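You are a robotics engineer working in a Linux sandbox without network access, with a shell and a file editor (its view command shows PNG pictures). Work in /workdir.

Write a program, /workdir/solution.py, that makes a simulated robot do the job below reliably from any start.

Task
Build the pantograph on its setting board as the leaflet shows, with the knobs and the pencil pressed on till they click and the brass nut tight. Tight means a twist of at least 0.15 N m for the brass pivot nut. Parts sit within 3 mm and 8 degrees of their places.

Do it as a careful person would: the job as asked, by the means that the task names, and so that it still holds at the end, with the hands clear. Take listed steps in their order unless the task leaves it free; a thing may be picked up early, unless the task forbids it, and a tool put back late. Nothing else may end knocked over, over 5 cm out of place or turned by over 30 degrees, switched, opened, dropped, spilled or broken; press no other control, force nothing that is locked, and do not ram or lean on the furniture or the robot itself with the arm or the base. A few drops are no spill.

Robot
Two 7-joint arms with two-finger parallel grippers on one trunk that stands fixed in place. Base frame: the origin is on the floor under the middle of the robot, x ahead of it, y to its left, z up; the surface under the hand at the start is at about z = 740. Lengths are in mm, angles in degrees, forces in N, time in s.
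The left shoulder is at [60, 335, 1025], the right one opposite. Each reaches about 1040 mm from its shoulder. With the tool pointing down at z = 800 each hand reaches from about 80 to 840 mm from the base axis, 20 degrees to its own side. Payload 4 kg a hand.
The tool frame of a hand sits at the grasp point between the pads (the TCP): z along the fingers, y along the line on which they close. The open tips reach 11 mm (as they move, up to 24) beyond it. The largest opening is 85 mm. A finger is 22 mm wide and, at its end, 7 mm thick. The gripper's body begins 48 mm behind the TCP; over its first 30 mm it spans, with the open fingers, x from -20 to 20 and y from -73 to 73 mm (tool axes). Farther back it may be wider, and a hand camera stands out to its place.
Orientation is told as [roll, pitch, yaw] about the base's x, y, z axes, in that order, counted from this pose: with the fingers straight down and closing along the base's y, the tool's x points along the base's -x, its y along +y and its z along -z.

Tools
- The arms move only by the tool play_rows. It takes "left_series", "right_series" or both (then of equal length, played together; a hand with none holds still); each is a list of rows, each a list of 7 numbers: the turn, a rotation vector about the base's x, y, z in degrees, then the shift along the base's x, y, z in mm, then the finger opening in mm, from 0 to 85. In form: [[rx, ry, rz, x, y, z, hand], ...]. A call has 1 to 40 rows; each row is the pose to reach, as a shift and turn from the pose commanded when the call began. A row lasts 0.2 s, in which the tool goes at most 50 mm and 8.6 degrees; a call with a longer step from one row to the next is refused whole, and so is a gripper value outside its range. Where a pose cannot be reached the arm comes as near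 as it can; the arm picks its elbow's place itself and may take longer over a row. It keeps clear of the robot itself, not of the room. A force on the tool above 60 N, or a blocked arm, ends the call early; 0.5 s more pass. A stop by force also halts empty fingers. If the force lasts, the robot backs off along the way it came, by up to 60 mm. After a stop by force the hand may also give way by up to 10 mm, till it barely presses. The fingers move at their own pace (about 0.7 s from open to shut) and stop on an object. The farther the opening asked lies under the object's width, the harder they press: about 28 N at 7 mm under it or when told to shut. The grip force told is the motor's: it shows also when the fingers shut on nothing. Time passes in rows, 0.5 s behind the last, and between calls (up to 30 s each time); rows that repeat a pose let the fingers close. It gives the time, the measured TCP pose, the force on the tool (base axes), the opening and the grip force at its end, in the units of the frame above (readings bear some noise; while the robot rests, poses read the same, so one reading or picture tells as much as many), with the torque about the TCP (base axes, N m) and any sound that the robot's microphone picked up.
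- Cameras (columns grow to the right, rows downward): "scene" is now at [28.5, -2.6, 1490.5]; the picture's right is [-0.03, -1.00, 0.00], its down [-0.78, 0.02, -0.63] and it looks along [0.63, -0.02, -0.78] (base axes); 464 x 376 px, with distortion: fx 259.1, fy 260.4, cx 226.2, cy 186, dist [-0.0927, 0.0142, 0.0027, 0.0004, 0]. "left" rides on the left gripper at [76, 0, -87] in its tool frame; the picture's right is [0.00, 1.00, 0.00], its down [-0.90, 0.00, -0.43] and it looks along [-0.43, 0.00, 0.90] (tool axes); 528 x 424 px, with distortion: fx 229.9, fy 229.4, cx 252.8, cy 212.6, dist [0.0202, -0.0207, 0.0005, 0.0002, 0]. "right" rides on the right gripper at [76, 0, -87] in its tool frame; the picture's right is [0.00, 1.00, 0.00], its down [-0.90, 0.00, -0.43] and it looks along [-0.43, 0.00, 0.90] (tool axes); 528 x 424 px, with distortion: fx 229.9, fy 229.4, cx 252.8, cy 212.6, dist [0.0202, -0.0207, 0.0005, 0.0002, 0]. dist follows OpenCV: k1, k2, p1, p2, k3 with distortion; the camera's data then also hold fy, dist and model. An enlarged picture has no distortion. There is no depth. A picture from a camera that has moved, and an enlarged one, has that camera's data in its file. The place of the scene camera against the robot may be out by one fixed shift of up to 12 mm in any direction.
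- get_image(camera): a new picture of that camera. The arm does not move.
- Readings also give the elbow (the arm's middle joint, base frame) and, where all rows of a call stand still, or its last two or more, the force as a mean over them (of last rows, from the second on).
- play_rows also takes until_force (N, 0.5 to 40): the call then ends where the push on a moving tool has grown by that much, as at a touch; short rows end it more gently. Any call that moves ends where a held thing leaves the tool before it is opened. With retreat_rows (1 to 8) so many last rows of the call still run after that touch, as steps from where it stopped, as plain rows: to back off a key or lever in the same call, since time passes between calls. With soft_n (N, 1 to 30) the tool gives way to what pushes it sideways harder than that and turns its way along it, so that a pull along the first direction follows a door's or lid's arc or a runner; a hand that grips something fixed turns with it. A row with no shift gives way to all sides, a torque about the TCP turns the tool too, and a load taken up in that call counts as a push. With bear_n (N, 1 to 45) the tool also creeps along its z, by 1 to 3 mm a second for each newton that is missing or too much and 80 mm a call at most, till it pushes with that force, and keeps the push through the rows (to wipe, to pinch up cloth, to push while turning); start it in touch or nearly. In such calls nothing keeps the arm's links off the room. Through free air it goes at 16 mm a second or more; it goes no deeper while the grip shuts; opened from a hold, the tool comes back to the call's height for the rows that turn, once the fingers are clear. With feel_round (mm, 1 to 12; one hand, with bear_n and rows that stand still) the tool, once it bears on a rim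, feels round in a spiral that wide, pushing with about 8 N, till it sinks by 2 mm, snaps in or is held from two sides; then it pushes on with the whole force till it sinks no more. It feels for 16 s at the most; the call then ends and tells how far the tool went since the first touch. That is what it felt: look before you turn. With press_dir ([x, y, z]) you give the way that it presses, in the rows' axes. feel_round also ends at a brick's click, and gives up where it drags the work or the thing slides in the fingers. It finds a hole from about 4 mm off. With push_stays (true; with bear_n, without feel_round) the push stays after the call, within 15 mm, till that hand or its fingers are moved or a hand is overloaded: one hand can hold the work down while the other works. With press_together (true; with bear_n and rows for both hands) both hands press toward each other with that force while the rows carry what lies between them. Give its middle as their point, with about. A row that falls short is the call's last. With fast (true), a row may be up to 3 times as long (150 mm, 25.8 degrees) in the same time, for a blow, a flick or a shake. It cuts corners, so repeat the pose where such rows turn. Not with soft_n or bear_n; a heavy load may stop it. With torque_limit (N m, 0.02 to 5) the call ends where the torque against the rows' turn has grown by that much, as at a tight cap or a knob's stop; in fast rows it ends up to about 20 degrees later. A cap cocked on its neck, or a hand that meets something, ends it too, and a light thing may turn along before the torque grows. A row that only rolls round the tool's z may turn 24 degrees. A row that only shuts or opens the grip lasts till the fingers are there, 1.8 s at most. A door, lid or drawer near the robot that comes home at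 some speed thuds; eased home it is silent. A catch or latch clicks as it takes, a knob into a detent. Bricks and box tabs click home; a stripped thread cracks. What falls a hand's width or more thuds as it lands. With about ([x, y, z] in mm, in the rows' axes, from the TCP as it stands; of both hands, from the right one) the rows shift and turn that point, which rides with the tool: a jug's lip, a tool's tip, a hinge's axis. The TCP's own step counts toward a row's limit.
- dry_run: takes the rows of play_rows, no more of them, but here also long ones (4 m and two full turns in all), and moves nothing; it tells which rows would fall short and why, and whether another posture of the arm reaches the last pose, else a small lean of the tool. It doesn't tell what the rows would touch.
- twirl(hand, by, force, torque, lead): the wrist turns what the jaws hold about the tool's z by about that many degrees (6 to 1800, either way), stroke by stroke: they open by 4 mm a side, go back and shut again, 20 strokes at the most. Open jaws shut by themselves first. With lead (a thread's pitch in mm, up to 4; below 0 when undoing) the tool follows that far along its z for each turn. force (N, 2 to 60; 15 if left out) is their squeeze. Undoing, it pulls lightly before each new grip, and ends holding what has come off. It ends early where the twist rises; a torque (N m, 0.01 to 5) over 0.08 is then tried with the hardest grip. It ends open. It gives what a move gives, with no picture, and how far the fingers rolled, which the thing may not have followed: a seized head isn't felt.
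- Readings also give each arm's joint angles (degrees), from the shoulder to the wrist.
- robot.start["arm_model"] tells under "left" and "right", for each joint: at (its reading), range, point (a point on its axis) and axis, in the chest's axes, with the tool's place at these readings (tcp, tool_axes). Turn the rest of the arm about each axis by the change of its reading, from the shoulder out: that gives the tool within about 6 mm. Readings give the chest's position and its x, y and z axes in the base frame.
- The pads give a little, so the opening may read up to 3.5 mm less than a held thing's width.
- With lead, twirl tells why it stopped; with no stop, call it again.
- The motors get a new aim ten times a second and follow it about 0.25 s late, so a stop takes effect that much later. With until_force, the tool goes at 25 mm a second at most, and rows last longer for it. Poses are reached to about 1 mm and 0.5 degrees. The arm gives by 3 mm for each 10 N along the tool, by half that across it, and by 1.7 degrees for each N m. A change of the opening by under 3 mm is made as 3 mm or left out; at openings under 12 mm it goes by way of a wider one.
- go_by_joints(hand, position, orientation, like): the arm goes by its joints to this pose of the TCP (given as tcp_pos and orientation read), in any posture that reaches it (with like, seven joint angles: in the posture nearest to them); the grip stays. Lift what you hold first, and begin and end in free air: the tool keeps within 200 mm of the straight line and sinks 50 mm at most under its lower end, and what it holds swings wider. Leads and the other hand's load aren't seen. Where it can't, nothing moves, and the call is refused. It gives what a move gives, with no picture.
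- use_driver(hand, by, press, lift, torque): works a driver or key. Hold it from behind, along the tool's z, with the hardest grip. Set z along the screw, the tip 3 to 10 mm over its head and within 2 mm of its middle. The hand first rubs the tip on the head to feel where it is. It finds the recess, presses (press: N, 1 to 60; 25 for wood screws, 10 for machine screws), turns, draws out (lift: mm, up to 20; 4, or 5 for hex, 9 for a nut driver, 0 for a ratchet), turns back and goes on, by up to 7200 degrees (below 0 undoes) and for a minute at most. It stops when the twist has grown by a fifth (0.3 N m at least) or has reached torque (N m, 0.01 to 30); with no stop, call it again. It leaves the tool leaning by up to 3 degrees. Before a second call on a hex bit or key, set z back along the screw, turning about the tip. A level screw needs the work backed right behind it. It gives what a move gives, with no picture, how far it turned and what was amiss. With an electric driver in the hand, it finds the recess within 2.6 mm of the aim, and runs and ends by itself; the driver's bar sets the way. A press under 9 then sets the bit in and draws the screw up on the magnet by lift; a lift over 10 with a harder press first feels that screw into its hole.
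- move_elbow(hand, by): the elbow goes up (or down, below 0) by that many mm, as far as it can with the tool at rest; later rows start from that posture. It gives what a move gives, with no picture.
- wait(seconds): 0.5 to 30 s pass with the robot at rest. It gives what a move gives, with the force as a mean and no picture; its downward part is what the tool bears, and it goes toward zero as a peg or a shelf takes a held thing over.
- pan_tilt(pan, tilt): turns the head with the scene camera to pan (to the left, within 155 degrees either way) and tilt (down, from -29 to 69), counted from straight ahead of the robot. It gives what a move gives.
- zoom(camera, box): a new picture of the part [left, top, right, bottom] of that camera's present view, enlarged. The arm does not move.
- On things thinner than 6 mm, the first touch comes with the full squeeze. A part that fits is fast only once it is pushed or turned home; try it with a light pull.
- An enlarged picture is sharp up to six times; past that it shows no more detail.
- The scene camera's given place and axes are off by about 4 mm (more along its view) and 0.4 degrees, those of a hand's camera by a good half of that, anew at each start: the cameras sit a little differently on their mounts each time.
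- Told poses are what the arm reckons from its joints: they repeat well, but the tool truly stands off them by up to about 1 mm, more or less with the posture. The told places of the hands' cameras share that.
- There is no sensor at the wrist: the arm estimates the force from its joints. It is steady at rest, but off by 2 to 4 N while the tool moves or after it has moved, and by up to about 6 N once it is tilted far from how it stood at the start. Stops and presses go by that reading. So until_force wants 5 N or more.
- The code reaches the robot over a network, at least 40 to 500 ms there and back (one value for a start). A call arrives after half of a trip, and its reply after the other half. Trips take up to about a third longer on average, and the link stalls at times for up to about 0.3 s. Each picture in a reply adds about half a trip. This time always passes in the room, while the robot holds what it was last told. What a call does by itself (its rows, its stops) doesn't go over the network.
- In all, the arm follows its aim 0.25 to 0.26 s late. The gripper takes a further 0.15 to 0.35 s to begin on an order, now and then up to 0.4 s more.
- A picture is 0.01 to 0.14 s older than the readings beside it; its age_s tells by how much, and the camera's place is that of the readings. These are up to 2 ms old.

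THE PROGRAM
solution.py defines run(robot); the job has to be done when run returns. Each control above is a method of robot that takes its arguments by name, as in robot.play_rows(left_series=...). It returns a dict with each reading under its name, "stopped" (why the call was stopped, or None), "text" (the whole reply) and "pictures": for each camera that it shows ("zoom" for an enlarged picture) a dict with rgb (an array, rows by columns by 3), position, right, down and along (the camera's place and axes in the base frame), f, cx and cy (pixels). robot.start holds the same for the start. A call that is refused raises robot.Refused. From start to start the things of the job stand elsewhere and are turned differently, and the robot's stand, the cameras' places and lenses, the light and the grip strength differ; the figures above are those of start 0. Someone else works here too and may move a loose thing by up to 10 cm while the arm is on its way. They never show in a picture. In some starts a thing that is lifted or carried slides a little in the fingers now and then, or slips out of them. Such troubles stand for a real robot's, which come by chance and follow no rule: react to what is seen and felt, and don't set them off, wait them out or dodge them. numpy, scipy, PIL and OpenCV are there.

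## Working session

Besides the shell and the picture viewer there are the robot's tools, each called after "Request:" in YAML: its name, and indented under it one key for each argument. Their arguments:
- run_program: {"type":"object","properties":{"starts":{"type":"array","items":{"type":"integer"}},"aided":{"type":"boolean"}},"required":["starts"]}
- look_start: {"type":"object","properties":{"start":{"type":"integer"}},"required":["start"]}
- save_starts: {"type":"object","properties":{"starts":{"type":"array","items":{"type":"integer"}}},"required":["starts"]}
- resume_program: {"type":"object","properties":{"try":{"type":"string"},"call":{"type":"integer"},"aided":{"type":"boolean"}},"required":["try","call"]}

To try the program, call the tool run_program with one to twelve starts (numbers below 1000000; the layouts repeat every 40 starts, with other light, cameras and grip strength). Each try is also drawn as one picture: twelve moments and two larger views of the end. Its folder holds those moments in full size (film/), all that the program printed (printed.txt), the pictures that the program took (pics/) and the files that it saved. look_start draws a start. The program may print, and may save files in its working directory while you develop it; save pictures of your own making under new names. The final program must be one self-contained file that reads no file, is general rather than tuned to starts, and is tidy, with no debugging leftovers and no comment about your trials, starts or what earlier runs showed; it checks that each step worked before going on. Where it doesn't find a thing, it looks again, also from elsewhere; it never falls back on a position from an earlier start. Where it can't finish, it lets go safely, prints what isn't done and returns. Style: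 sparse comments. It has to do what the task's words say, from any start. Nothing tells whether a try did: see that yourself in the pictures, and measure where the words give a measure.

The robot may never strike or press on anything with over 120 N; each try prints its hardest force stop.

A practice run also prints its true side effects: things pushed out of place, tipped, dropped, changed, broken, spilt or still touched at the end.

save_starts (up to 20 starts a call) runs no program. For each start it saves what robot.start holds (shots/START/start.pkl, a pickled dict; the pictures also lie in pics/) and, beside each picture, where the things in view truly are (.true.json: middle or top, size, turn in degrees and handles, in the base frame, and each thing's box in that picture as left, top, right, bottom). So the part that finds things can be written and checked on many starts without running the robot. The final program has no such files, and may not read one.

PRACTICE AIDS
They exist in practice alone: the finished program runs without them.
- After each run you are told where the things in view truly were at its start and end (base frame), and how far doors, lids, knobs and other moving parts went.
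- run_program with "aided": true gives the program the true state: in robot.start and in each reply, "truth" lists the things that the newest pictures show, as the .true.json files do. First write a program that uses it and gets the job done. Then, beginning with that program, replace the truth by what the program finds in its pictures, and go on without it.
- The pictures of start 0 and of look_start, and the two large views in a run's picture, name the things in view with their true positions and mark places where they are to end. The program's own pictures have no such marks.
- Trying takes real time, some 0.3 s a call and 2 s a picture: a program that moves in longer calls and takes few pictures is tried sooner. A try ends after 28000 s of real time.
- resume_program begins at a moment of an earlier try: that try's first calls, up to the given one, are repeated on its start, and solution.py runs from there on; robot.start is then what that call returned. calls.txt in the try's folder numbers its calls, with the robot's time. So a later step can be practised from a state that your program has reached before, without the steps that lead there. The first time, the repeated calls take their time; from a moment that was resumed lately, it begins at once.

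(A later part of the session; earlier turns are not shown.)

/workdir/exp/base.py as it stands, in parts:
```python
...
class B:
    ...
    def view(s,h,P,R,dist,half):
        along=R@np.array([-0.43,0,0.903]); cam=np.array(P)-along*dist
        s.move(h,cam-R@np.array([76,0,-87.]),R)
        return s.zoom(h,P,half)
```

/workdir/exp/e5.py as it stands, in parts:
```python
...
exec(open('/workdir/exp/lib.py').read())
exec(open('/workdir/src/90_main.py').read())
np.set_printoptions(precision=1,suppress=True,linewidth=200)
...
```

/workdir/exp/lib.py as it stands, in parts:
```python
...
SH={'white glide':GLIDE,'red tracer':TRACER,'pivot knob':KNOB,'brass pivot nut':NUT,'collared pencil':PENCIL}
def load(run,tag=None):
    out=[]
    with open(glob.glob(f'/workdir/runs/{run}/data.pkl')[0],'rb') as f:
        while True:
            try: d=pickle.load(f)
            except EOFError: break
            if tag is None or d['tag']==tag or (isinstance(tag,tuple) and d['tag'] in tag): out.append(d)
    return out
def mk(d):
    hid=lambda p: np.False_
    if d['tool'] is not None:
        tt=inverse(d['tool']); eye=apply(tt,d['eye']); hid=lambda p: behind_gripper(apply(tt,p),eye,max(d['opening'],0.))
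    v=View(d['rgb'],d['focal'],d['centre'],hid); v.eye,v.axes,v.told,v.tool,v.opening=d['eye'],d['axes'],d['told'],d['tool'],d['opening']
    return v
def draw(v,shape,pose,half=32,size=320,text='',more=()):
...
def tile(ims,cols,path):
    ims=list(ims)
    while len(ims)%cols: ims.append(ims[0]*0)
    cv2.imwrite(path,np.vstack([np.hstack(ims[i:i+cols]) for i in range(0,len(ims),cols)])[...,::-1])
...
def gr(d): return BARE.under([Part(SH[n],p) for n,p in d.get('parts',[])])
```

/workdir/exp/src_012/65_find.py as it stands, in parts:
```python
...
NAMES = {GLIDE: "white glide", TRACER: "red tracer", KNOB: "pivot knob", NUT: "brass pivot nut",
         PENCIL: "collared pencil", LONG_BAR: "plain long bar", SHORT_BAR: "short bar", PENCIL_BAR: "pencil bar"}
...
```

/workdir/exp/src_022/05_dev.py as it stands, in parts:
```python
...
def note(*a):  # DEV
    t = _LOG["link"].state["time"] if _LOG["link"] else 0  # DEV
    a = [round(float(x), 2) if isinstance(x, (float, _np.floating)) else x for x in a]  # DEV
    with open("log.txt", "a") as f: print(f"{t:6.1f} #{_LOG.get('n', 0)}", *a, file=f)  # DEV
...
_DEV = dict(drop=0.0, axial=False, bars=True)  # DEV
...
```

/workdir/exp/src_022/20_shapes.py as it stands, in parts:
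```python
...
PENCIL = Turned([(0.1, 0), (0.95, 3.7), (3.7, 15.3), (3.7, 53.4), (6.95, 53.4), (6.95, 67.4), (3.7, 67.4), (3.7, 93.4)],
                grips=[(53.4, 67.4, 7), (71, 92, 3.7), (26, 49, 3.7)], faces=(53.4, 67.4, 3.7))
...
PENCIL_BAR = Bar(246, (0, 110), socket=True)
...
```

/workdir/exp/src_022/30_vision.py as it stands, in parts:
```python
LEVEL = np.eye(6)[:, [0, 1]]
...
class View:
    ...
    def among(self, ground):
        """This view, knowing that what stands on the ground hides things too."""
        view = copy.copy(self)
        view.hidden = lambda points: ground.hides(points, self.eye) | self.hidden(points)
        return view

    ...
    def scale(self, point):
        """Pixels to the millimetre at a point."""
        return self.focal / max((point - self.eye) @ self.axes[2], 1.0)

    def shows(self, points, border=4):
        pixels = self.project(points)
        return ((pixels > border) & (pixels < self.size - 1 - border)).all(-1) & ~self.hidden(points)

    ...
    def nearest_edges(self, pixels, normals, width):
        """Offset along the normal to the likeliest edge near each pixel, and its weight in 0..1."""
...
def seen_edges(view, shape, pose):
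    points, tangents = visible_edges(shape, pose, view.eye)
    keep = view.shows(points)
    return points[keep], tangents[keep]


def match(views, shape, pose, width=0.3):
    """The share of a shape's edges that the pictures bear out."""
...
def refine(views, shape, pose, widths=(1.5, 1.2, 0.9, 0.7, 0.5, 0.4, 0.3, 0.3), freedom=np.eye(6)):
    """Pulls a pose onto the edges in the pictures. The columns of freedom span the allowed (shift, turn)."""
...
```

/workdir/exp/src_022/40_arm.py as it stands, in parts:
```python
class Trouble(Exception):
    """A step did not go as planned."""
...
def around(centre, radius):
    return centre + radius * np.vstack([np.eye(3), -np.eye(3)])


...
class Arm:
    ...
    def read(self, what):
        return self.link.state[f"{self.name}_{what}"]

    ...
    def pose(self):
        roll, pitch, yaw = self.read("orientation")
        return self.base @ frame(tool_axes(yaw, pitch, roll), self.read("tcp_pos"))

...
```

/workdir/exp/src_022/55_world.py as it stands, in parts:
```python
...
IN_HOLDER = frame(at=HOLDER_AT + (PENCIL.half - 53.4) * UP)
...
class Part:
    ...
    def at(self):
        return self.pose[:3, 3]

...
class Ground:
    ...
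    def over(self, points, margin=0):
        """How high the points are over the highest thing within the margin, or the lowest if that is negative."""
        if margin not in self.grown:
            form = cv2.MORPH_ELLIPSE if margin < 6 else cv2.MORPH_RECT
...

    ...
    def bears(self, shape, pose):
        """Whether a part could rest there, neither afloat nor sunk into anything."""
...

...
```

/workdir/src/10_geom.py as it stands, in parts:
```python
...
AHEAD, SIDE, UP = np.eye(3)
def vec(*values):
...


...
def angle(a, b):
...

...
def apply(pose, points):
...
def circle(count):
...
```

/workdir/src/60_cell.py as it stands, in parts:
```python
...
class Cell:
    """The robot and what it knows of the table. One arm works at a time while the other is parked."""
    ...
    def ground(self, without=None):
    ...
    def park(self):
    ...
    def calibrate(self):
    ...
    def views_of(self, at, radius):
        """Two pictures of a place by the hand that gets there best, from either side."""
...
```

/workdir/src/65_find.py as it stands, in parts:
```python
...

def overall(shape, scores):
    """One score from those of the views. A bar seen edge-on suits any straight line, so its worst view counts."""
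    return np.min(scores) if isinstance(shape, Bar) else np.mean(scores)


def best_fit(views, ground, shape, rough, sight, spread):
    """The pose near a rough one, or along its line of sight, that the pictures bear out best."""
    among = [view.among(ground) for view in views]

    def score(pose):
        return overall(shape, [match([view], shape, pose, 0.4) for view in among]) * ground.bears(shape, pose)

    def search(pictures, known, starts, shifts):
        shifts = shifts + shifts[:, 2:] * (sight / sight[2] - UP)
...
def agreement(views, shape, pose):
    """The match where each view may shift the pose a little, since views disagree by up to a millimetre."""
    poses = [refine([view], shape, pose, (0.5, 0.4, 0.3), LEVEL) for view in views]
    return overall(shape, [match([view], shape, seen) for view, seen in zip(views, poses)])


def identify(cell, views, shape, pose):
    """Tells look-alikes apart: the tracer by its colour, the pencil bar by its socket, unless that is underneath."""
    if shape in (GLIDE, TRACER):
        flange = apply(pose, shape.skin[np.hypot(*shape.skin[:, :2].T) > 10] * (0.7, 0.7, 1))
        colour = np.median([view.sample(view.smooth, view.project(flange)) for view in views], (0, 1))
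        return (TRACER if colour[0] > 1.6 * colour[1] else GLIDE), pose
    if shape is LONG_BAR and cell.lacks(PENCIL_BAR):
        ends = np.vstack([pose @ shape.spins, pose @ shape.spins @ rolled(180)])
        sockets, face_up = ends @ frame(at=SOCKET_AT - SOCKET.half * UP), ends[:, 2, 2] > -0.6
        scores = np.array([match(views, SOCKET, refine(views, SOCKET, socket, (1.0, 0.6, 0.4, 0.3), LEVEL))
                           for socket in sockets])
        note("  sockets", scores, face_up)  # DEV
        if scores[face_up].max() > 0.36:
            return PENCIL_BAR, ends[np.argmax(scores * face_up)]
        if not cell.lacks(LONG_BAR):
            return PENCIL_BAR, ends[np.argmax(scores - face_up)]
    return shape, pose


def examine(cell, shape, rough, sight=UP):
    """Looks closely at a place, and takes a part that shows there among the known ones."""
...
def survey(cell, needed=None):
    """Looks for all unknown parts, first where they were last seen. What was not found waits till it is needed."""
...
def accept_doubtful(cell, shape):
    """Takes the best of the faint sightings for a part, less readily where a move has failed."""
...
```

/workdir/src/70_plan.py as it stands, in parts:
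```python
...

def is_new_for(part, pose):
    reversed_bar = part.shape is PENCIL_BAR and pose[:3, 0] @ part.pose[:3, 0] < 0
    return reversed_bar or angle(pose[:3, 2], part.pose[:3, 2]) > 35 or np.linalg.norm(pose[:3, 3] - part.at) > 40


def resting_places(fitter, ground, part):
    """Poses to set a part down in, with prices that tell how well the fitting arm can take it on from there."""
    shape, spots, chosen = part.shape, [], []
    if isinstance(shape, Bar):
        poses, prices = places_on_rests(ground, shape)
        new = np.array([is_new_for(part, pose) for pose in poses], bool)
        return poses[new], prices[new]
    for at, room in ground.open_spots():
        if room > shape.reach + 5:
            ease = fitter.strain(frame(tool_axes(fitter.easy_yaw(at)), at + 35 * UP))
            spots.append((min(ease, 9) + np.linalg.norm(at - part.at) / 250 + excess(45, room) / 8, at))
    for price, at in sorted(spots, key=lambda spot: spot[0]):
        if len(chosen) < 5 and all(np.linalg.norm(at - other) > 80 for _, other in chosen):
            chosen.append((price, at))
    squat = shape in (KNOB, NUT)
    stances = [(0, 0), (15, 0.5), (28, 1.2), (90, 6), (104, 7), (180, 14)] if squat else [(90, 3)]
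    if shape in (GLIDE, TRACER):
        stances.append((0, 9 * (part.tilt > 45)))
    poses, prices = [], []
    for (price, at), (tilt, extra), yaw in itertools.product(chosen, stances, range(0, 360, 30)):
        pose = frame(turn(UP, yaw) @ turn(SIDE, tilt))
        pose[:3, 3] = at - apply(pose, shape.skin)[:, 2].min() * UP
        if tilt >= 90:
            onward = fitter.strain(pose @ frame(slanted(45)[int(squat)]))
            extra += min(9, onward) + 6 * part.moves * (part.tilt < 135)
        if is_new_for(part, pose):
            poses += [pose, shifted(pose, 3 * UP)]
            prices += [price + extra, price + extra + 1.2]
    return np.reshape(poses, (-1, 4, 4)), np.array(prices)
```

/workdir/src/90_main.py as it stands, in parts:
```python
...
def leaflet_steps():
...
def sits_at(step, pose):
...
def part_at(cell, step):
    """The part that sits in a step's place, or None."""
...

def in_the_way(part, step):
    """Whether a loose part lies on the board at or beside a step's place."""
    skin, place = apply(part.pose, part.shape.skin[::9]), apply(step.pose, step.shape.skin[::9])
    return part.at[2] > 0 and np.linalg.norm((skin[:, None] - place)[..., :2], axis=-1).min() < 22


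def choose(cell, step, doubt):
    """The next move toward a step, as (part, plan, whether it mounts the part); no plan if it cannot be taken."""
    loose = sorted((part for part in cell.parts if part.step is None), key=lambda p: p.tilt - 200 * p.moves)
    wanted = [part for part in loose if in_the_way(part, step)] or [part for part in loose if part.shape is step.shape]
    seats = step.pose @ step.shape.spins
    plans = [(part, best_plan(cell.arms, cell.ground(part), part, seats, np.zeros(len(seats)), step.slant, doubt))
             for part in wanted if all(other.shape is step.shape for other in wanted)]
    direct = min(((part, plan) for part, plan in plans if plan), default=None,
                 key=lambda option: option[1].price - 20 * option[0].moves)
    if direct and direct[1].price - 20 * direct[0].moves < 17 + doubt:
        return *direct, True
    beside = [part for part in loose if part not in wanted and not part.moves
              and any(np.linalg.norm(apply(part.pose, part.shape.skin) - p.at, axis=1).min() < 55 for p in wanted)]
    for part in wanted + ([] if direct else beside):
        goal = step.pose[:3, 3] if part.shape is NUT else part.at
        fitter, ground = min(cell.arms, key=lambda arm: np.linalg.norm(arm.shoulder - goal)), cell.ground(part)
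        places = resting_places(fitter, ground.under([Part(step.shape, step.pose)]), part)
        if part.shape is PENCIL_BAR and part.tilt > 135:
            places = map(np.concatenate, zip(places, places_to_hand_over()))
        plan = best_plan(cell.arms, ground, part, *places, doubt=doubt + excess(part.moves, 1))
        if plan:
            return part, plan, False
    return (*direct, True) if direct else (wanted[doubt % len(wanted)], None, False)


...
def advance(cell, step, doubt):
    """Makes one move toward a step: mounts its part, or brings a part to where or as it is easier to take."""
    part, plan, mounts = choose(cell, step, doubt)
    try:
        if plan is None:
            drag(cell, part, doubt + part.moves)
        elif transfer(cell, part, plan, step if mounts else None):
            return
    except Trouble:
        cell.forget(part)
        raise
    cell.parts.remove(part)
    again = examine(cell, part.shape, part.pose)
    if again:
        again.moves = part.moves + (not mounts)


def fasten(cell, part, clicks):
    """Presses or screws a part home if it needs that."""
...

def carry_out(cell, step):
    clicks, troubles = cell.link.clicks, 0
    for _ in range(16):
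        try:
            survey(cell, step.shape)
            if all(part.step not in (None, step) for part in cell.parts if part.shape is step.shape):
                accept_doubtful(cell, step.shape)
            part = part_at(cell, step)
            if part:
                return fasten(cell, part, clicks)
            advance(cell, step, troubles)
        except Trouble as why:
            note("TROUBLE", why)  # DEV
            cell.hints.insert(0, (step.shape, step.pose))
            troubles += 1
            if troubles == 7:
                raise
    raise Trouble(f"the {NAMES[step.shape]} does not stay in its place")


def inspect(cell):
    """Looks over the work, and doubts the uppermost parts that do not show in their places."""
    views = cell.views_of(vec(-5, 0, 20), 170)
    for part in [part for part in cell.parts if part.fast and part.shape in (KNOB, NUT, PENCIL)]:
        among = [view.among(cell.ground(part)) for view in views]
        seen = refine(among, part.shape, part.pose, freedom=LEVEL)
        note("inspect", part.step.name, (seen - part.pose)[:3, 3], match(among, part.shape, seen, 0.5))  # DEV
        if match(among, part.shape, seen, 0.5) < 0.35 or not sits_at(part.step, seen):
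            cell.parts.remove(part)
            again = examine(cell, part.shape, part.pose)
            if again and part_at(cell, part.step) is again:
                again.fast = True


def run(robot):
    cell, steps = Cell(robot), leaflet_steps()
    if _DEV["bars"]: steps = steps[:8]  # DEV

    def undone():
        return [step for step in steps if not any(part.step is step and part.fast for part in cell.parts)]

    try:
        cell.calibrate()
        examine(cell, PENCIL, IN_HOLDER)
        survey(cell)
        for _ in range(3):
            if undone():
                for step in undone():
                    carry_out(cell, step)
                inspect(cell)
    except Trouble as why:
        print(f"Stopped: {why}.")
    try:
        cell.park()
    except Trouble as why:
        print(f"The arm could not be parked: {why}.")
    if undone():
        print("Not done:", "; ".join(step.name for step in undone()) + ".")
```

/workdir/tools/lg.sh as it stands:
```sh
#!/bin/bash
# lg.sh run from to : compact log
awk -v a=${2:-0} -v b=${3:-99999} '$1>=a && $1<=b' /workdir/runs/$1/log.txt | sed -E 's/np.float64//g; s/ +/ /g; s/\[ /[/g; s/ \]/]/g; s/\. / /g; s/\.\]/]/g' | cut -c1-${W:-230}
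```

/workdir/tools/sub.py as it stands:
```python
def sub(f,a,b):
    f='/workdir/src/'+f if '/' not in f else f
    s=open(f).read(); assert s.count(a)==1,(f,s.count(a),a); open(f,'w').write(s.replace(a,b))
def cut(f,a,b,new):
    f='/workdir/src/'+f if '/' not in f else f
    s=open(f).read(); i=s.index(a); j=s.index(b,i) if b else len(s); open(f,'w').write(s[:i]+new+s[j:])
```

```bash
cd /workdir && W=185 tools/lg.sh 023_start12 480 560 | grep -E "examine|wider|TROUBLE|== |SABO|likely|socket" | head -20; cat > exp/v2.py <<'EOF'
# overlays of saved examines at given times
exec(open('/workdir/exp/lib.py').read())
ims=[]
for d in load(sys.argv[1],'examine'):
    if any(abs(d['time']-float(t))<0.3 for t in sys.argv[2].split(',')):
        sh=SH[d['shape']]
        ims+=[draw(mk(v),sh,d['pose'],sh.reach+35,400,f"{d['time']:.0f} {d['score']:.2f}") for v in d['views']]
tile(ims[:12],4,'/workdir/view/a.png')
EOF
python3 exp/v2.py 023_start12 $(W=185 tools/lg.sh 023_start12 530 556 | grep -E "examine" | tail -1| awk '{print $1}'),572.0,658.6,665.8,891.9,943.1
```

```text
 485.2 #272 sockets [0.06 0.09 0.07 0.09] [True True True True]
 485.2 #272 examine pencil bar [14.85 -70 24] -> [17.88 -77.14 10.96] tilt 91.32 score 0.12
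 485.2 #272 sockets [0.06 0.09 0.07 0.09] [True True True True]
 485.2 #272 wider pencil bar [14.85 -70 24] -> [17.88 -77.14 10.96] tilt 91.32 score 0.12
 494.5 #276 likely pencil bar 0.81 [24 -110] 24
 501.5 #280 sockets [0.17 0.1 0.09 0.1] [True True False False]
 501.5 #280 examine pencil bar [22.75 -109.54 1.5] -> [2.39 -105.96 18.71] tilt 172.58 score 0.0
 501.5 #280 sockets [0.17 0.1 0.09 0.1] [True True False False]
 501.5 #280 wider pencil bar [22.75 -109.54 1.5] -> [2.39 -105.96 18.71] tilt 172.58 score 0.0
 501.5 #280 likely pencil bar 0.48 [138 -32] 96
 508.6 #284 sockets [0.22 0.1 0.35 0.15] [True True True True]
 508.6 #284 examine pencil bar [153.85 -35.21 -16] -> [125.48 37.09 32.26] tilt 92.3 score 0.52
 508.6 #284 sockets [0.28 0.19 0.37 0.31] [True True True True]
 508.6 #284 wider pencil bar [153.85 -35.21 -16] -> [125.31 -56.37 25.76] tilt 92.08 score 0.42
 508.6 #284 == pencil bar move right price 22.54 part [125.48 37.09 32.26] 92.3 pick [2.33 -8.97 89.65] place [-42.44 -7.41 -173.27] to [-25 -225 1.61] 48.0 w 8.0 [21 21] [15.08 16.57 0
 528.8 #292 TROUBLE the fingers did not get the pencil bar
 538.5 #297 sockets [0.17 0.09 0.25 0.26] [True True True True]
 538.5 #297 examine pencil bar [126.28 35.74 32.26] -> [127.24 -12.6 4.92] tilt 103.14 score 0.47
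 538.5 #297 sockets [0.08 0.23 0.27 0.31] [True True True True]
 538.5 #297 wider pencil bar [126.28 35.74 32.26] -> [126.79 5.81 -8.93] tilt 103.3 score 0.55
```

View /workdir/view/a.png

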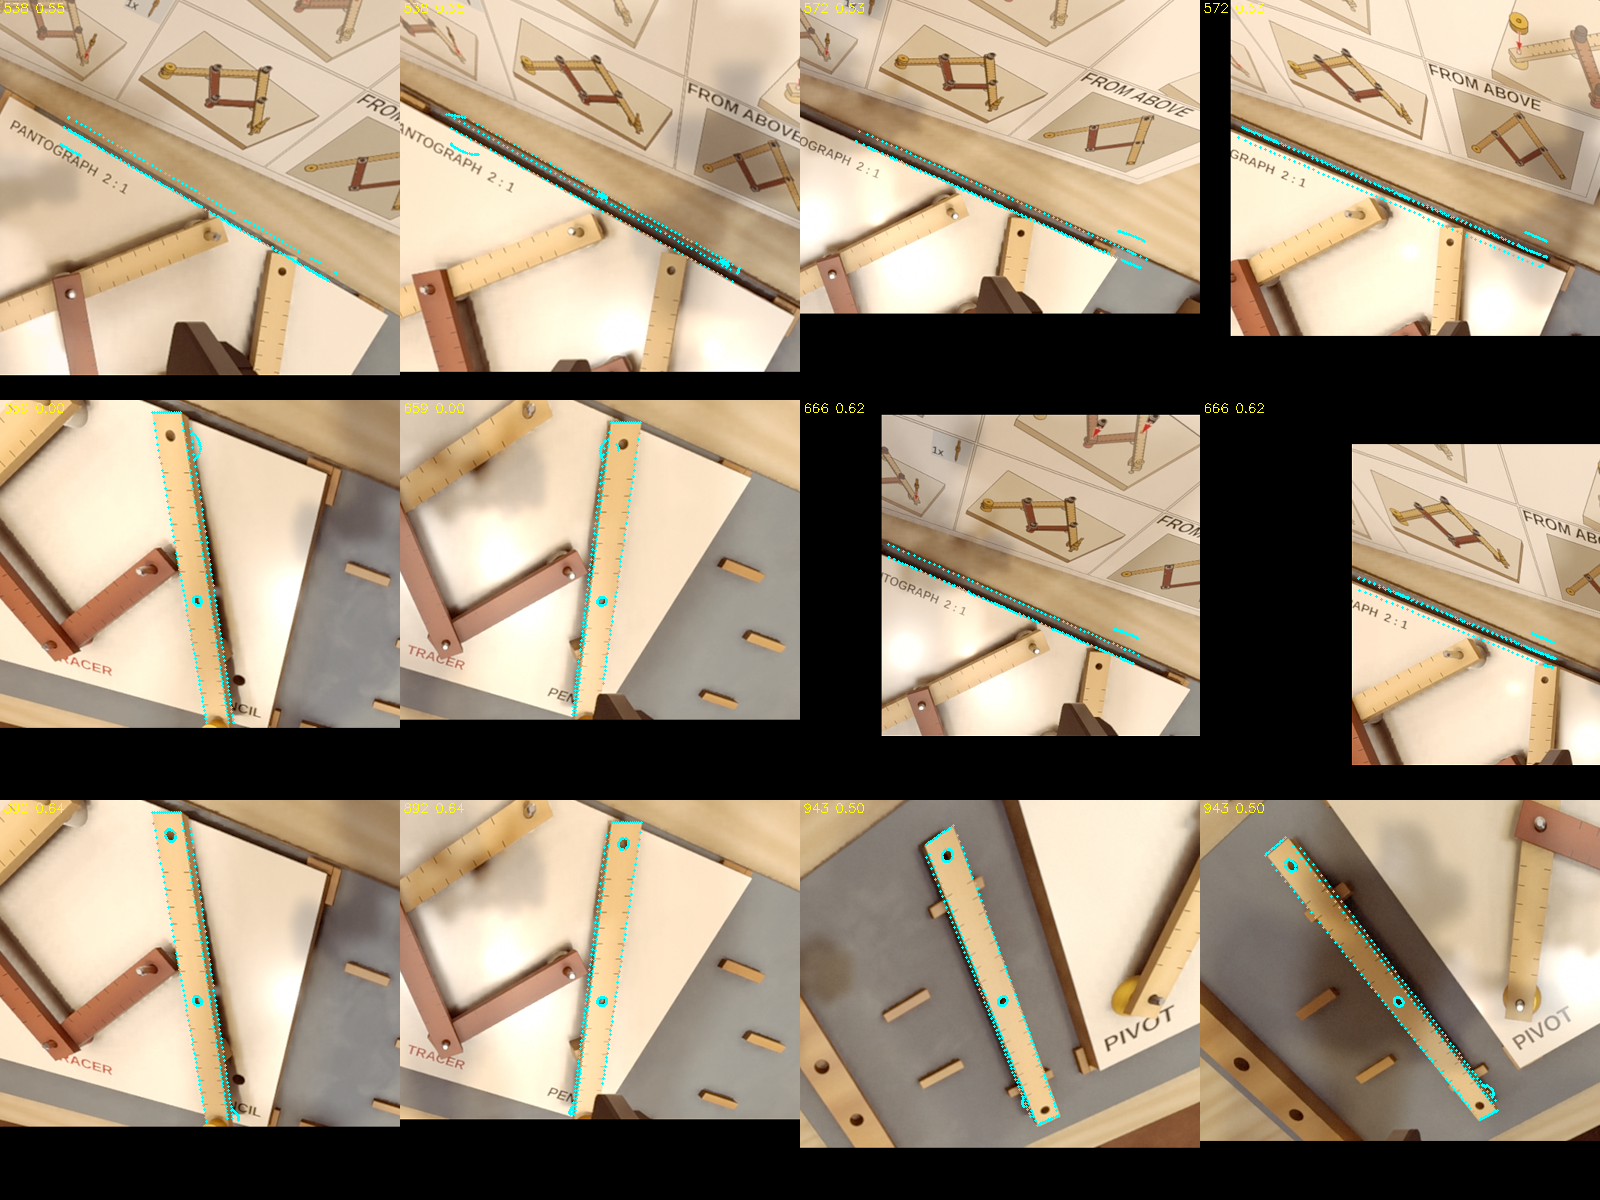

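```bash
cd /workdir && cat > exp/b4.py <<'EOF'
exec(open('/workdir/exp/lib.py').read())
np.set_printoptions(precision=2,suppress=True,linewidth=200)
def ends_of(sh):
    e=copy.copy(sh); k=np.abs(sh.tangents[:,0])<0.8
    e.points,e.tangents=sh.points[k],sh.tangents[k]; return e
for dd in sorted(sum((glob.glob(f'/workdir/runs/{r}_start*') for r in sys.argv[1:]),[])):
    run=dd.split('/')[-1]
    for d in load(run,'examine'):
        sh=SH[d['shape']]
        if not isinstance(sh,Bar) or d['score']<0.39: continue
        g=gr(d); A=[mk(v).among(g) for v in d['views']]; p=d['pose']; e=ends_of(sh)
        P=[refine([a],sh,p,(0.5,0.4,0.3),LEVEL) for a in A]
        al=np.array([match([a],sh,q) for a,q in zip(A,P)]); en=np.array([match([a],e,q,0.4) for a,q in zip(A,P)])
        skin=apply(p,sh.skin); x=sh.skin[g.over(skin,4)<5,0]
        print(run,round(d['time']),d['shape'],p[:3,3].round(),round(angle(p[:3,2],UP)),'|',round(al.min(),2),round(en.mean(),2),en,'support',x.min().round() if len(x) else None,x.max().round() if len(x) else None,flush=True)
EOF
(python3 exp/b4.py 023 > /tmp/a1.txt & python3 exp/b4.py 022 > /tmp/a2.txt & python3 exp/b4.py 021 018 > /tmp/a3.txt; wait); cat /tmp/a[123].txt | awk -F'|' '{split($2,a," "); if (a[1]>=0.39) print a[2], $0}' | sort -n | head -48 | cut -c1-130; cat /tmp/a[123].txt | wc -l; echo; cat /tmp/a[123].txt | awk '{ if ($(NF-1)+0 > -5 || $NF+0 < 5) print }' | cut -c1-130
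```

```text
0.03 023_start15 412 plain long bar [-45. 191.  13.] 8 | 0.39 0.03 [0.02 0.05] support 113.0 123.0
0.04 021_start2 1380 plain long bar [ -50. -163.    4.] 0 | 0.45 0.04 [0.06 0.02] support -65.0 123.0
0.05 021_start2 749 plain long bar [ -51. -163.    5.] 0 | 0.46 0.05 [0.07 0.03] support -63.0 123.0
0.07 021_start2 1054 plain long bar [ -48. -162.    5.] 0 | 0.47 0.07 [0.1  0.04] support -65.0 123.0
0.08 021_start2 1216 plain long bar [ -15. -148.    5.] 0 | 0.51 0.08 [0.07 0.09] support -101.0 123.0
0.09 021_start2 598 plain long bar [ -10. -145.    4.] 0 | 0.54 0.09 [0.11 0.07] support -109.0 123.0
0.09 021_start2 598 plain long bar [ -16. -148.    4.] 0 | 0.52 0.09 [0.1  0.07] support -101.0 123.0
0.09 021_start2 904 plain long bar [ -15. -147.    5.] 0 | 0.52 0.09 [0.08 0.09] support -103.0 123.0
0.1 021_start2 904 plain long bar [  -9. -145.    5.] 0 | 0.54 0.1 [0.11 0.08] support -109.0 123.0
0.1 023_start7 562 pencil bar [ -13. -216.  -10.] 89 | 0.52 0.1 [0.12 0.09] support -123.0 123.0
0.11 022_start7 525 pencil bar [   0. -215.  -10.] 90 | 0.52 0.11 [0.12 0.1 ] support -123.0 123.0
0.12 023_start14 560 pencil bar [133. -63.   3.] 109 | 0.45 0.12 [0.11 0.13] support -123.0 -91.0
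0.13 023_start12 728 pencil bar [127.  13.  18.] 103 | 0.43 0.13 [0.04 0.21] support -13.0 123.0
0.21 022_start6 127 pencil bar [ -24. -222.  -12.] 155 | 0.41 0.21 [0.33 0.09] support -123.0 123.0
0.3 023_start12 844 pencil bar [122.  23.  15.] 88 | 0.41 0.3 [0.09 0.52] support -31.0 123.0
0.31 023_start12 692 pencil bar [122.  20.  15.] 88 | 0.41 0.31 [0.09 0.54] support -27.0 123.0
0.36 023_start12 598 pencil bar [126.  50.  -5.] 97 | 0.54 0.36 [0.61 0.11] support -123.0 123.0
0.39 022_start7 550 pencil bar [ -53. -236.  -10.] 110 | 0.42 0.39 [0.67 0.12] support -123.0 123.0
0.4 022_start6 348 short bar [ -39. -100.   10.] 91 | 0.48 0.4 [0.28 0.53] support -68.0 68.0
0.43 023_start12 638 pencil bar [127.  43.   2.] 106 | 0.48 0.43 [0.14 0.73] support -123.0 123.0
0.45 022_start7 660 pencil bar [12. 45. 33.] 13 | 0.54 0.45 [0.41 0.49] support -123.0 29.0
0.47 023_start12 538 pencil bar [127.   6.  -9.] 103 | 0.55 0.47 [0.76 0.19] support -123.0 123.0
0.48 022_start7 562 pencil bar [ -57. -233.   -6.] 180 | 0.49 0.48 [0.48 0.48] support -119.0 123.0
0.48 023_start7 537 pencil bar [ -24. -221.   -7.] 53 | 0.61 0.48 [0.34 0.63] support -123.0 123.0
0.5 023_start12 943 pencil bar [-24. 226.  -6.] 180 | 0.5 0.5 [0.49 0.5 ] support -119.0 91.0
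0.5 023_start7 594 pencil bar [ -43. -234.   -6.] 180 | 0.48 0.5 [0.49 0.5 ] support -119.0 109.0
0.52 021_start19 516 short bar [-35.  66.   7.] 3 | 0.6 0.52 [0.66 0.39] support -68.0 68.0
0.52 023_start10 715 pencil bar [-25. 225.  -6.] 180 | 0.5 0.52 [0.54 0.5 ] support -119.0 91.0
0.53 023_start12 572 pencil bar [125. -30.  29.] 92 | 0.53 0.53 [0.52 0.55] support 27.0 33.0
0.53 023_start7 783 pencil bar [ 4. 35. 30.] 12 | 0.63 0.53 [0.58 0.49] support -123.0 37.0
0.56 018_start0 175 plain long bar [-25. 226.  -8.] 0 | 0.53 0.56 [0.54 0.58] support -93.0 91.0
0.56 022_start8 377 plain long bar [-19. 154.   4.] 0 | 0.68 0.56 [0.55 0.58] support -105.0 123.0
0.57 021_start0 151 plain long bar [-25. 226.  -8.] 0 | 0.53 0.57 [0.55 0.59] support -93.0 91.0
0.57 021_start2 420 short bar [-27. -86.   5.] 3 | 0.66 0.57 [0.56 0.59] support -68.0 68.0
0.57 022_start8 183 plain long bar [-25. 225.  -8.] 0 | 0.54 0.57 [0.56 0.59] support -93.0 91.0
0.58 022_start6 511 pencil bar [ -21. -235.  -11.] 3 | 0.56 0.58 [0.52 0.64] support -123.0 91.0
0.58 023_start12 509 pencil bar [125.  37.  32.] 92 | 0.52 0.58 [0.65 0.52] support -37.0 -37.0
0.59 023_start12 351 plain long bar [-88. 194. -16.] 0 | 0.65 0.59 [0.65 0.53] support -95.0 123.0
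0.59 023_start2 136 pencil bar [ -25. -225.   -8.] 0 | 0.53 0.59 [0.58 0.59] support -93.0 91.0
0.59 023_start2 444 pencil bar [ -25. -225.   -7.] 0 | 0.55 0.59 [0.58 0.59] support -91.0 93.0
0.6 023_start10 689 pencil bar [-87. 327. -16.] 180 | 0.63 0.6 [0.61 0.58] support -119.0 123.0
0.6 023_start12 448 short bar [-28.  35.  24.] 0 | 0.57 0.6 [0.59 0.62] support -68.0 68.0
0.61 021_start2 533 plain long bar [  -0. -141.    5.] 0 | 0.76 0.61 [0.67 0.55] support -119.0 123.0
0.61 021_start2 533 plain long bar [  -0. -141.    5.] 0 | 0.76 0.61 [0.67 0.55] support -119.0 123.0
0.61 022_start2 159 pencil bar [ -25. -225.   -7.] 0 | 0.55 0.61 [0.61 0.6 ] support -93.0 91.0
0.62 018_start2 140 pencil bar [ -25. -225.   -7.] 0 | 0.55 0.62 [0.64 0.6 ] support -93.0 91.0
0.62 021_start19 185 plain long bar [-25. 225.  -8.] 0 | 0.58 0.62 [0.61 0.64] support -93.0 91.0
0.62 021_start19 413 plain long bar [-11. 183.   1.] 16 | 0.76 0.62 [0.65 0.58] support -111.0 123.0
395

023_start12 509 pencil bar [125.  37.  32.] 92 | 0.52 0.58 [0.65 0.52] support -37.0 -37.0
023_start12 572 pencil bar [125. -30.  29.] 92 | 0.53 0.53 [0.52 0.55] support 27.0 33.0
023_start12 666 pencil bar [125.  46.  34.] 93 | 0.62 0.69 [0.67 0.71] support -47.0 -47.0
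023_start12 753 pencil bar [125.  43.  34.] 93 | 0.6 0.64 [0.66 0.63] support -43.0 -43.0
023_start12 820 pencil bar [125.  45.  36.] 93 | 0.62 0.69 [0.67 0.7 ] support -45.0 -45.0
023_start14 560 pencil bar [133. -63.   3.] 109 | 0.45 0.12 [0.11 0.13] support -123.0 -91.0
023_start15 412 plain long bar [-45. 191.  13.] 8 | 0.39 0.03 [0.02 0.05] support 113.0 123.0
022_start2 397 short bar [ -22. -200.   -7.] 9 | 0.28 0.38 [0.37 0.38] support -68.0 -8.0
022_start9 451 short bar [ -39. -193.   -3.] 27 | 0.25 0.39 [0.52 0.25] support 24.0 68.0
022_start9 554 short bar [ -74. -302.   -2.] 5 | 0.22 0.28 [0.1  0.47] support 62.0 68.0
```

```bash
cd /workdir && python3 - <<'EOF'
exec(open('tools/sub.py').read())
sub('exp/b4.py',"en=np.array([match([a],e,q,0.4) for a,q in zip(A,P)])","en=np.array([crosswise(a,sh,q) for a,q in zip(A,P)])")
sub('exp/b4.py',"for dd in sorted","""def crosswise(view,shape,pose):
    points,tangents=seen_edges(view,shape,pose)
    if len(points)<2: return 0.
    pixels,normals=view.normals(points,tangents)
    across=np.abs((normals*view.normals(points,pose[:3,0])[1]).sum(1))<0.8
    return (view.nearest_edges(pixels,normals,max(0.4*view.scale(pose[:3,3]),0.9))[1]*across).sum()/max(across.sum(),20)
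for dd in sorted""")
sub('exp/b4.py',"round(en.mean(),2)","round(en.min(),2)")
EOF
(python3 exp/b4.py 023 > /tmp/a1.txt & python3 exp/b4.py 022 > /tmp/a2.txt & python3 exp/b4.py 021 018 > /tmp/a3.txt; wait); cat /tmp/a[123].txt | awk -F'|' '{split($2,a," "); if (a[1]>=0.39) print a[2], $0}' | sort -n | head -42 | cut -c1-100
```

```text
0.0 022_start7 550 pencil bar [ -53. -236.  -10.] 110 | 0.42 0.0 [0.   0.12] support -123.0 123.0
0.0 023_start12 509 pencil bar [125.  37.  32.] 92 | 0.52 0.0 [0.01 0.  ] support -37.0 -37.0
0.0 023_start12 572 pencil bar [125. -30.  29.] 92 | 0.53 0.0 [0.03 0.  ] support 27.0 33.0
0.0 023_start12 598 pencil bar [126.  50.  -5.] 97 | 0.54 0.0 [0.   0.16] support -123.0 123.0
0.0 023_start12 638 pencil bar [127.  43.   2.] 106 | 0.48 0.0 [0.03 0.  ] support -123.0 123.0
0.0 023_start12 666 pencil bar [125.  46.  34.] 93 | 0.62 0.0 [0. 0.] support -47.0 -47.0
0.0 023_start12 753 pencil bar [125.  43.  34.] 93 | 0.6 0.0 [0.01 0.  ] support -43.0 -43.0
0.0 023_start14 560 pencil bar [133. -63.   3.] 109 | 0.45 0.0 [0.   0.04] support -123.0 -91.0
0.01 023_start12 538 pencil bar [127.   6.  -9.] 103 | 0.55 0.01 [0.09 0.01] support -123.0 123.0
0.01 023_start12 728 pencil bar [127.  13.  18.] 103 | 0.43 0.01 [0.02 0.01] support -13.0 123.0
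0.01 023_start12 820 pencil bar [125.  45.  36.] 93 | 0.62 0.01 [0.01 0.01] support -45.0 -45.0
0.01 023_start12 844 pencil bar [122.  23.  15.] 88 | 0.41 0.01 [0.01 0.02] support -31.0 123.0
0.02 021_start2 1380 plain long bar [ -50. -163.    4.] 0 | 0.45 0.02 [0.07 0.02] support -65.0 123.
0.02 023_start12 692 pencil bar [122.  20.  15.] 88 | 0.41 0.02 [0.02 0.1 ] support -27.0 123.0
0.02 023_start15 412 plain long bar [-45. 191.  13.] 8 | 0.39 0.02 [0.02 0.05] support 113.0 123.0
0.03 021_start2 1054 plain long bar [ -48. -162.    5.] 0 | 0.47 0.03 [0.1  0.03] support -65.0 123.
0.03 021_start2 749 plain long bar [ -51. -163.    5.] 0 | 0.46 0.03 [0.08 0.03] support -63.0 123.0
0.04 022_start6 348 short bar [ -39. -100.   10.] 91 | 0.48 0.04 [0.04 0.41] support -68.0 68.0
0.07 021_start2 598 plain long bar [ -16. -148.    4.] 0 | 0.52 0.07 [0.11 0.07] support -101.0 123.
0.08 021_start2 1216 plain long bar [ -15. -148.    5.] 0 | 0.51 0.08 [0.08 0.09] support -101.0 123
0.08 021_start2 598 plain long bar [ -10. -145.    4.] 0 | 0.54 0.08 [0.11 0.08] support -109.0 123.
0.09 021_start2 904 plain long bar [  -9. -145.    5.] 0 | 0.54 0.09 [0.12 0.09] support -109.0 123.
0.09 021_start2 904 plain long bar [ -15. -147.    5.] 0 | 0.52 0.09 [0.09 0.09] support -103.0 123.
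0.09 022_start7 525 pencil bar [   0. -215.  -10.] 90 | 0.52 0.09 [0.13 0.09] support -123.0 123.0
0.1 022_start6 127 pencil bar [ -24. -222.  -12.] 155 | 0.41 0.1 [0.32 0.1 ] support -123.0 123.0
0.1 023_start7 562 pencil bar [ -13. -216.  -10.] 89 | 0.52 0.1 [0.11 0.1 ] support -123.0 123.0
0.39 021_start19 516 short bar [-35.  66.   7.] 3 | 0.6 0.39 [0.66 0.39] support -68.0 68.0
0.4 022_start7 660 pencil bar [12. 45. 33.] 13 | 0.54 0.4 [0.4  0.46] support -123.0 29.0
0.42 022_start11 486 short bar [-41.   3.  28.] 86 | 0.68 0.42 [0.64 0.42] support -68.0 28.0
0.48 022_start7 562 pencil bar [ -57. -233.   -6.] 180 | 0.49 0.48 [0.48 0.48] support -119.0 123.0
0.48 023_start12 943 pencil bar [-24. 226.  -6.] 180 | 0.5 0.48 [0.48 0.5 ] support -119.0 91.0
0.48 023_start7 783 pencil bar [ 4. 35. 30.] 12 | 0.63 0.48 [0.57 0.48] support -123.0 37.0
0.49 023_start7 594 pencil bar [ -43. -234.   -6.] 180 | 0.48 0.49 [0.49 0.51] support -119.0 109.0
0.5 023_start10 715 pencil bar [-25. 225.  -6.] 180 | 0.5 0.5 [0.54 0.5 ] support -119.0 91.0
0.51 023_start7 537 pencil bar [ -24. -221.   -7.] 53 | 0.61 0.51 [0.51 0.64] support -123.0 123.0
0.52 023_start12 351 plain long bar [-88. 194. -16.] 0 | 0.65 0.52 [0.64 0.52] support -95.0 123.0
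0.53 022_start6 511 pencil bar [ -21. -235.  -11.] 3 | 0.56 0.53 [0.53 0.65] support -123.0 91.0
0.54 018_start0 175 plain long bar [-25. 226.  -8.] 0 | 0.53 0.54 [0.54 0.59] support -93.0 91.0
0.54 023_start10 450 short bar [-28. -34.  16.] 3 | 0.75 0.54 [0.81 0.54] support -68.0 68.0
0.54 023_start12 892 pencil bar [   2. -106.   19.] 173 | 0.64 0.54 [0.54 0.71] support -63.0 123.0
0.55 021_start2 420 short bar [-27. -86.   5.] 3 | 0.66 0.55 [0.55 0.58] support -68.0 68.0
0.55 022_start8 377 plain long bar [-19. 154.   4.] 0 | 0.68 0.55 [0.55 0.57] support -105.0 123.0
```

```bash
cd /workdir && python3 - <<'EOF'
exec(open('tools/sub.py').read())
# bar ends
cut('65_find.py','def overall(','def best_fit(','''def crosswise_match(view, shape, pose):
    """The match of those edges that run across a bar in the picture, which are those of its ends and holes."""
    points, tangents = seen_edges(view, shape, pose)
    if not len(points):
        return 0.0
    pixels, normals = view.normals(points, tangents)
    across = np.abs((normals * view.normals(points, pose[:3, 0])[1]).sum(1)) < 0.8
    return view.nearest_edges(pixels, normals, 0.9)[1][across].sum() / max(across.sum(), 20)


def overall(views, shape, poses, width):
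    """One score from all views. Any straight line suits a bar's long edges, so its worst view and its ends count."""
    scores = [match([view], shape, pose, width) for view, pose in zip(views, poses)]
    if isinstance(shape, Bar):
        return min(*scores, 0.27 + np.mean([crosswise_match(view, shape, pose) for view, pose in zip(views, poses)]))
    return np.mean(scores)


''')
sub('65_find.py','''overall(shape, [match([view], shape, pose, 0.4) for view in among]) * ground''','''overall(among, shape, [pose] * len(among), 0.4) * ground''')
sub('65_find.py','''    poses = [refine([view], shape, pose, (0.5, 0.4, 0.3), LEVEL) for view in views]
    return overall(shape, [match([view], shape, seen) for view, seen in zip(views, poses)])''','''    return overall(views, shape, [refine([view], shape, pose, (0.5, 0.4, 0.3), LEVEL) for view in views], 0.3)''')
sub('65_find.py','''            return PENCIL_BAR, ends[np.argmax(scores - face_up)]''','''            shown = face_up & np.any([view.shows(sockets[:, :3, 3], 10) for view in views], 0)
            borne = np.array([cell.ground().bears(PENCIL_BAR, end) for end in ends])
            return PENCIL_BAR, ends[np.argmax(scores + 0.3 * face_up - shown + 2 * borne)]''')
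sub('40_arm.py','''    return centre + radius * np.vstack([np.eye(3), -np.eye(3)])''','''    return centre + radius * np.vstack([circle(12), UP, -UP])''')
# resting places
cut('70_plan.py','def is_new_for(','def resting_places(','''def is_new_for(part, pose):
    return angle(pose[:3, 2], part.pose[:3, 2]) > 35 or np.linalg.norm(pose[:3, 3] - part.at) > 40


''')
cut('90_main.py','def in_the_way(','def choose(','''def level_gap(first, second):
    """How far apart two parts, or a part and a step's place, are when seen from above."""
    a, b = (apply(thing.pose, thing.shape.skin[::7])[:, :2] for thing in (first, second))
    return np.linalg.norm(a[:, None] - b, axis=-1).min()


''')
sub('90_main.py','''    wanted = [part for part in loose if in_the_way(part, step)] or [part for part in loose if part.shape is step.shape]''','''    in_the_way = [part for part in loose if part.at[2] > 0 and level_gap(part, step) < 22]
    wanted = in_the_way or [part for part in loose if part.shape is step.shape]''')
sub('90_main.py','''    beside = [part for part in loose if part not in wanted and not part.moves
              and any(np.linalg.norm(apply(part.pose, part.shape.skin) - p.at, axis=1).min() < 55 for p in wanted)]''','''    beside = [part for part in loose if part not in wanted and part.moves < 2
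              and any(np.linalg.norm(apply(part.pose, part.shape.skin) - p.at, axis=1).min() < 55 for p in wanted)]''')
sub('90_main.py','''        again.moves = part.moves + (not mounts)
''','''        again.moves = part.moves + (not mounts)
    if mounts and not part_at(cell, step):
        raise Trouble(f"the {NAMES[step.shape]} does not stay in its place")
''')
cut('90_main.py','def carry_out(',None,'''def inspect(cell):
    """Looks over the uppermost parts of the work, and tells whether all of them are still in their places."""
    uppermost = [part for part in cell.parts if part.fast
                 and not any(other.at[2] > part.at[2] and level_gap(other, part) < 4 for other in cell.parts)]
    views, sound = uppermost and cell.views_of(vec(-5, 0, 20), 170), True
    for part in uppermost:
        among = [view.among(cell.ground(part)) for view in views]
        seen = refine(among, part.shape, part.pose, freedom=LEVEL)
        note("inspect", part.step.name, (seen - part.pose)[:3, 3], match(among, part.shape, seen, 0.5))  # DEV
        if match(among, part.shape, seen, 0.5) < 0.35 or not sits_at(part.step, seen):
            cell.parts.remove(part)
            examine(cell, part.shape, part.pose)
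            again = part_at(cell, part.step)
            if again:
                again.fast = True
            sound &= again is not None
    return sound


def carry_out(cell, step):
    """Works at a step till it is done, or till a mishap turns out to have undone an earlier one."""
    clicks, troubles, shaken = cell.link.clicks, 0, False
    for _ in range(24):
        try:
            survey(cell, step.shape)
            if all(part.step not in (None, step) for part in cell.parts if part.shape is step.shape):
                accept_doubtful(cell, step.shape)
            if shaken and not inspect(cell):
                return None
            part, shaken = part_at(cell, step), False
            if part:
                return fasten(cell, part, clicks)
            advance(cell, step, troubles)
        except Trouble as why:
            note("TROUBLE", why)  # DEV
            cell.hints.insert(0, (step.shape, step.pose))
            troubles, shaken = troubles + 1, True
            if troubles == 10:
                raise
    raise Trouble(f"the {NAMES[step.shape]} could not be brought to its place")


def run(robot):
    cell, steps = Cell(robot), leaflet_steps()
    if _DEV["bars"]: steps = steps[:8]  # DEV

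    def undone():
        return [step for step in steps if not any(part.step is step and part.fast for part in cell.parts)]

    try:
        cell.calibrate()
        examine(cell, PENCIL, IN_HOLDER)
        survey(cell)
        for _ in range(2 * len(steps)):
            carry_out(cell, undone()[0])
            if not undone() and inspect(cell):
                break
    except Trouble as why:
        print(f"Stopped: {why}.")
    try:
        cell.park()
    except Trouble as why:
        print(f"The arm could not be parked: {why}.")
    if undone():
        print("Not done:", "; ".join(step.name for step in undone()) + ".")
''')
EOF
tools/build.sh dev; python3 tools/names.py | grep -v "unused local"; python3 exp/e5.py 023_start12 501.5,508.6,538.5,665.8,891.9,943.1;  python3 exp/e5.py 023_start9 470.4; python3 exp/e5.py 022_start6 348.0,348.4,347.6; python3 exp/e5.py 023_start7 $(W=185 tools/lg.sh 023_start7 561 563 | grep -E "examine" | tail -1| awk '{print $1}')
```

```text
2094 solution.py
undefined []
unused ['_']
unused methods []
long [1139, 1153, 1214, 1291, 1499, 1540]
  sockets [0.2 0.1 0.1 0.1] [ True  True False False]
pencil bar 0.0 -> 0.66 [   2.4 -106.    18.7] 7 0.9
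   pencil bar True ('right', np.float64(8.3), array([   2.9,    3.1, -160.9]), array([   0. ,   10. , -140.5]), array([ 14.9, -70. ,  24. ]), 0, np.float64(20.0), (np.float64(33.0), np.float64(33.0)), array([-22. ,  -0. ,  22.5])) 1.4
  sockets [0.2 0.2 0.3 0.3] [ True  True  True  True]
  sockets [0.1 0.1 0.2 0.2] [ True  True  True  True]
pencil bar 0.52 -> 0.38 [127.  -58.5  -7.4] 102 7.4
  sockets [0.2 0.1 0.2 0.2] [ True  True  True  True]
  sockets [0.2 0.1 0.2 0.2] [ True  True  True  True]
pencil bar 0.55 -> 0.3 [125.7  47.7   3. ] 88 7.0
  sockets [0.1 0.1 0.2 0.2] [ True  True  True  True]
  sockets [0.1 0.1 0.2 0.2] [ True  True  True  True]
pencil bar 0.62 -> 0.35 [127.4  33.5   2.9] 107 6.6
  sockets [0.2 0.1 0.1 0.1] [ True  True False False]
pencil bar 0.64 -> 0.66 [   2.3 -105.7   19.4] 7 0.8
   pencil bar True ('right', np.float64(7.8), array([   2.9,  -16.9, -161.8]), array([   0. ,  -10. , -140.5]), array([ 14.9, -70. ,  24. ]), 0, np.float64(20.0), (np.float64(33.0), np.float64(33.0)), array([-28.3,  -0. ,  21. ])) 0.2
  sockets [0.1 0.1 0.1 0.1] [ True  True False False]
pencil bar 0.5 -> 0.5 [-23.5 225.5  -6. ] 180 0.8
   pencil bar False ('left', np.float64(10.1), array([  0. , -30. , 179.6]), array([ 0., 60., 90.]), array([-60.,   0., 210.]), 90, np.float64(20.0), (np.float64(33.0), np.float64(33.0)), array([-40.8,   0. , -15.9])) 0.5
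   taker [  0.  60. -90.] [-32.6  43.9 -41.3  96.  -40.7  56.2 116. ]
short bar 0.74 -> 0.74 [ -33.  -199.4  -16. ] 0 5.0
   pencil bar False ('right', np.float64(17.1), array([   0.,    0., -180.]), array([-40.,   0., 180.]), array([ -25., -225.,    1.]), 40, np.float64(20.0), (np.float64(33.0), np.float64(33.0)), array([ 0. ,  0. , 22.8])) 2.4
short bar 0.57 -> 0.48 [ -38.8 -100.4    9.6] 91 5.3
  sockets [0.1 0.1 0.2 0.1] [ True  True  True  True]
pencil bar 0.52 -> 0.5 [ -34.3 -223.5   -9.9] 91 3.1
   pencil bar False ('right', np.float64(21.7), array([  -0.7,    0.1, -160.4]), array([ 34.,   0., 180.]), array([ -25. , -225. ,   -1.5]), 56, np.float64(8.0), (np.float64(21.0), np.float64(21.0)), array([32. , 19.8,  0. ])) 2.1
```

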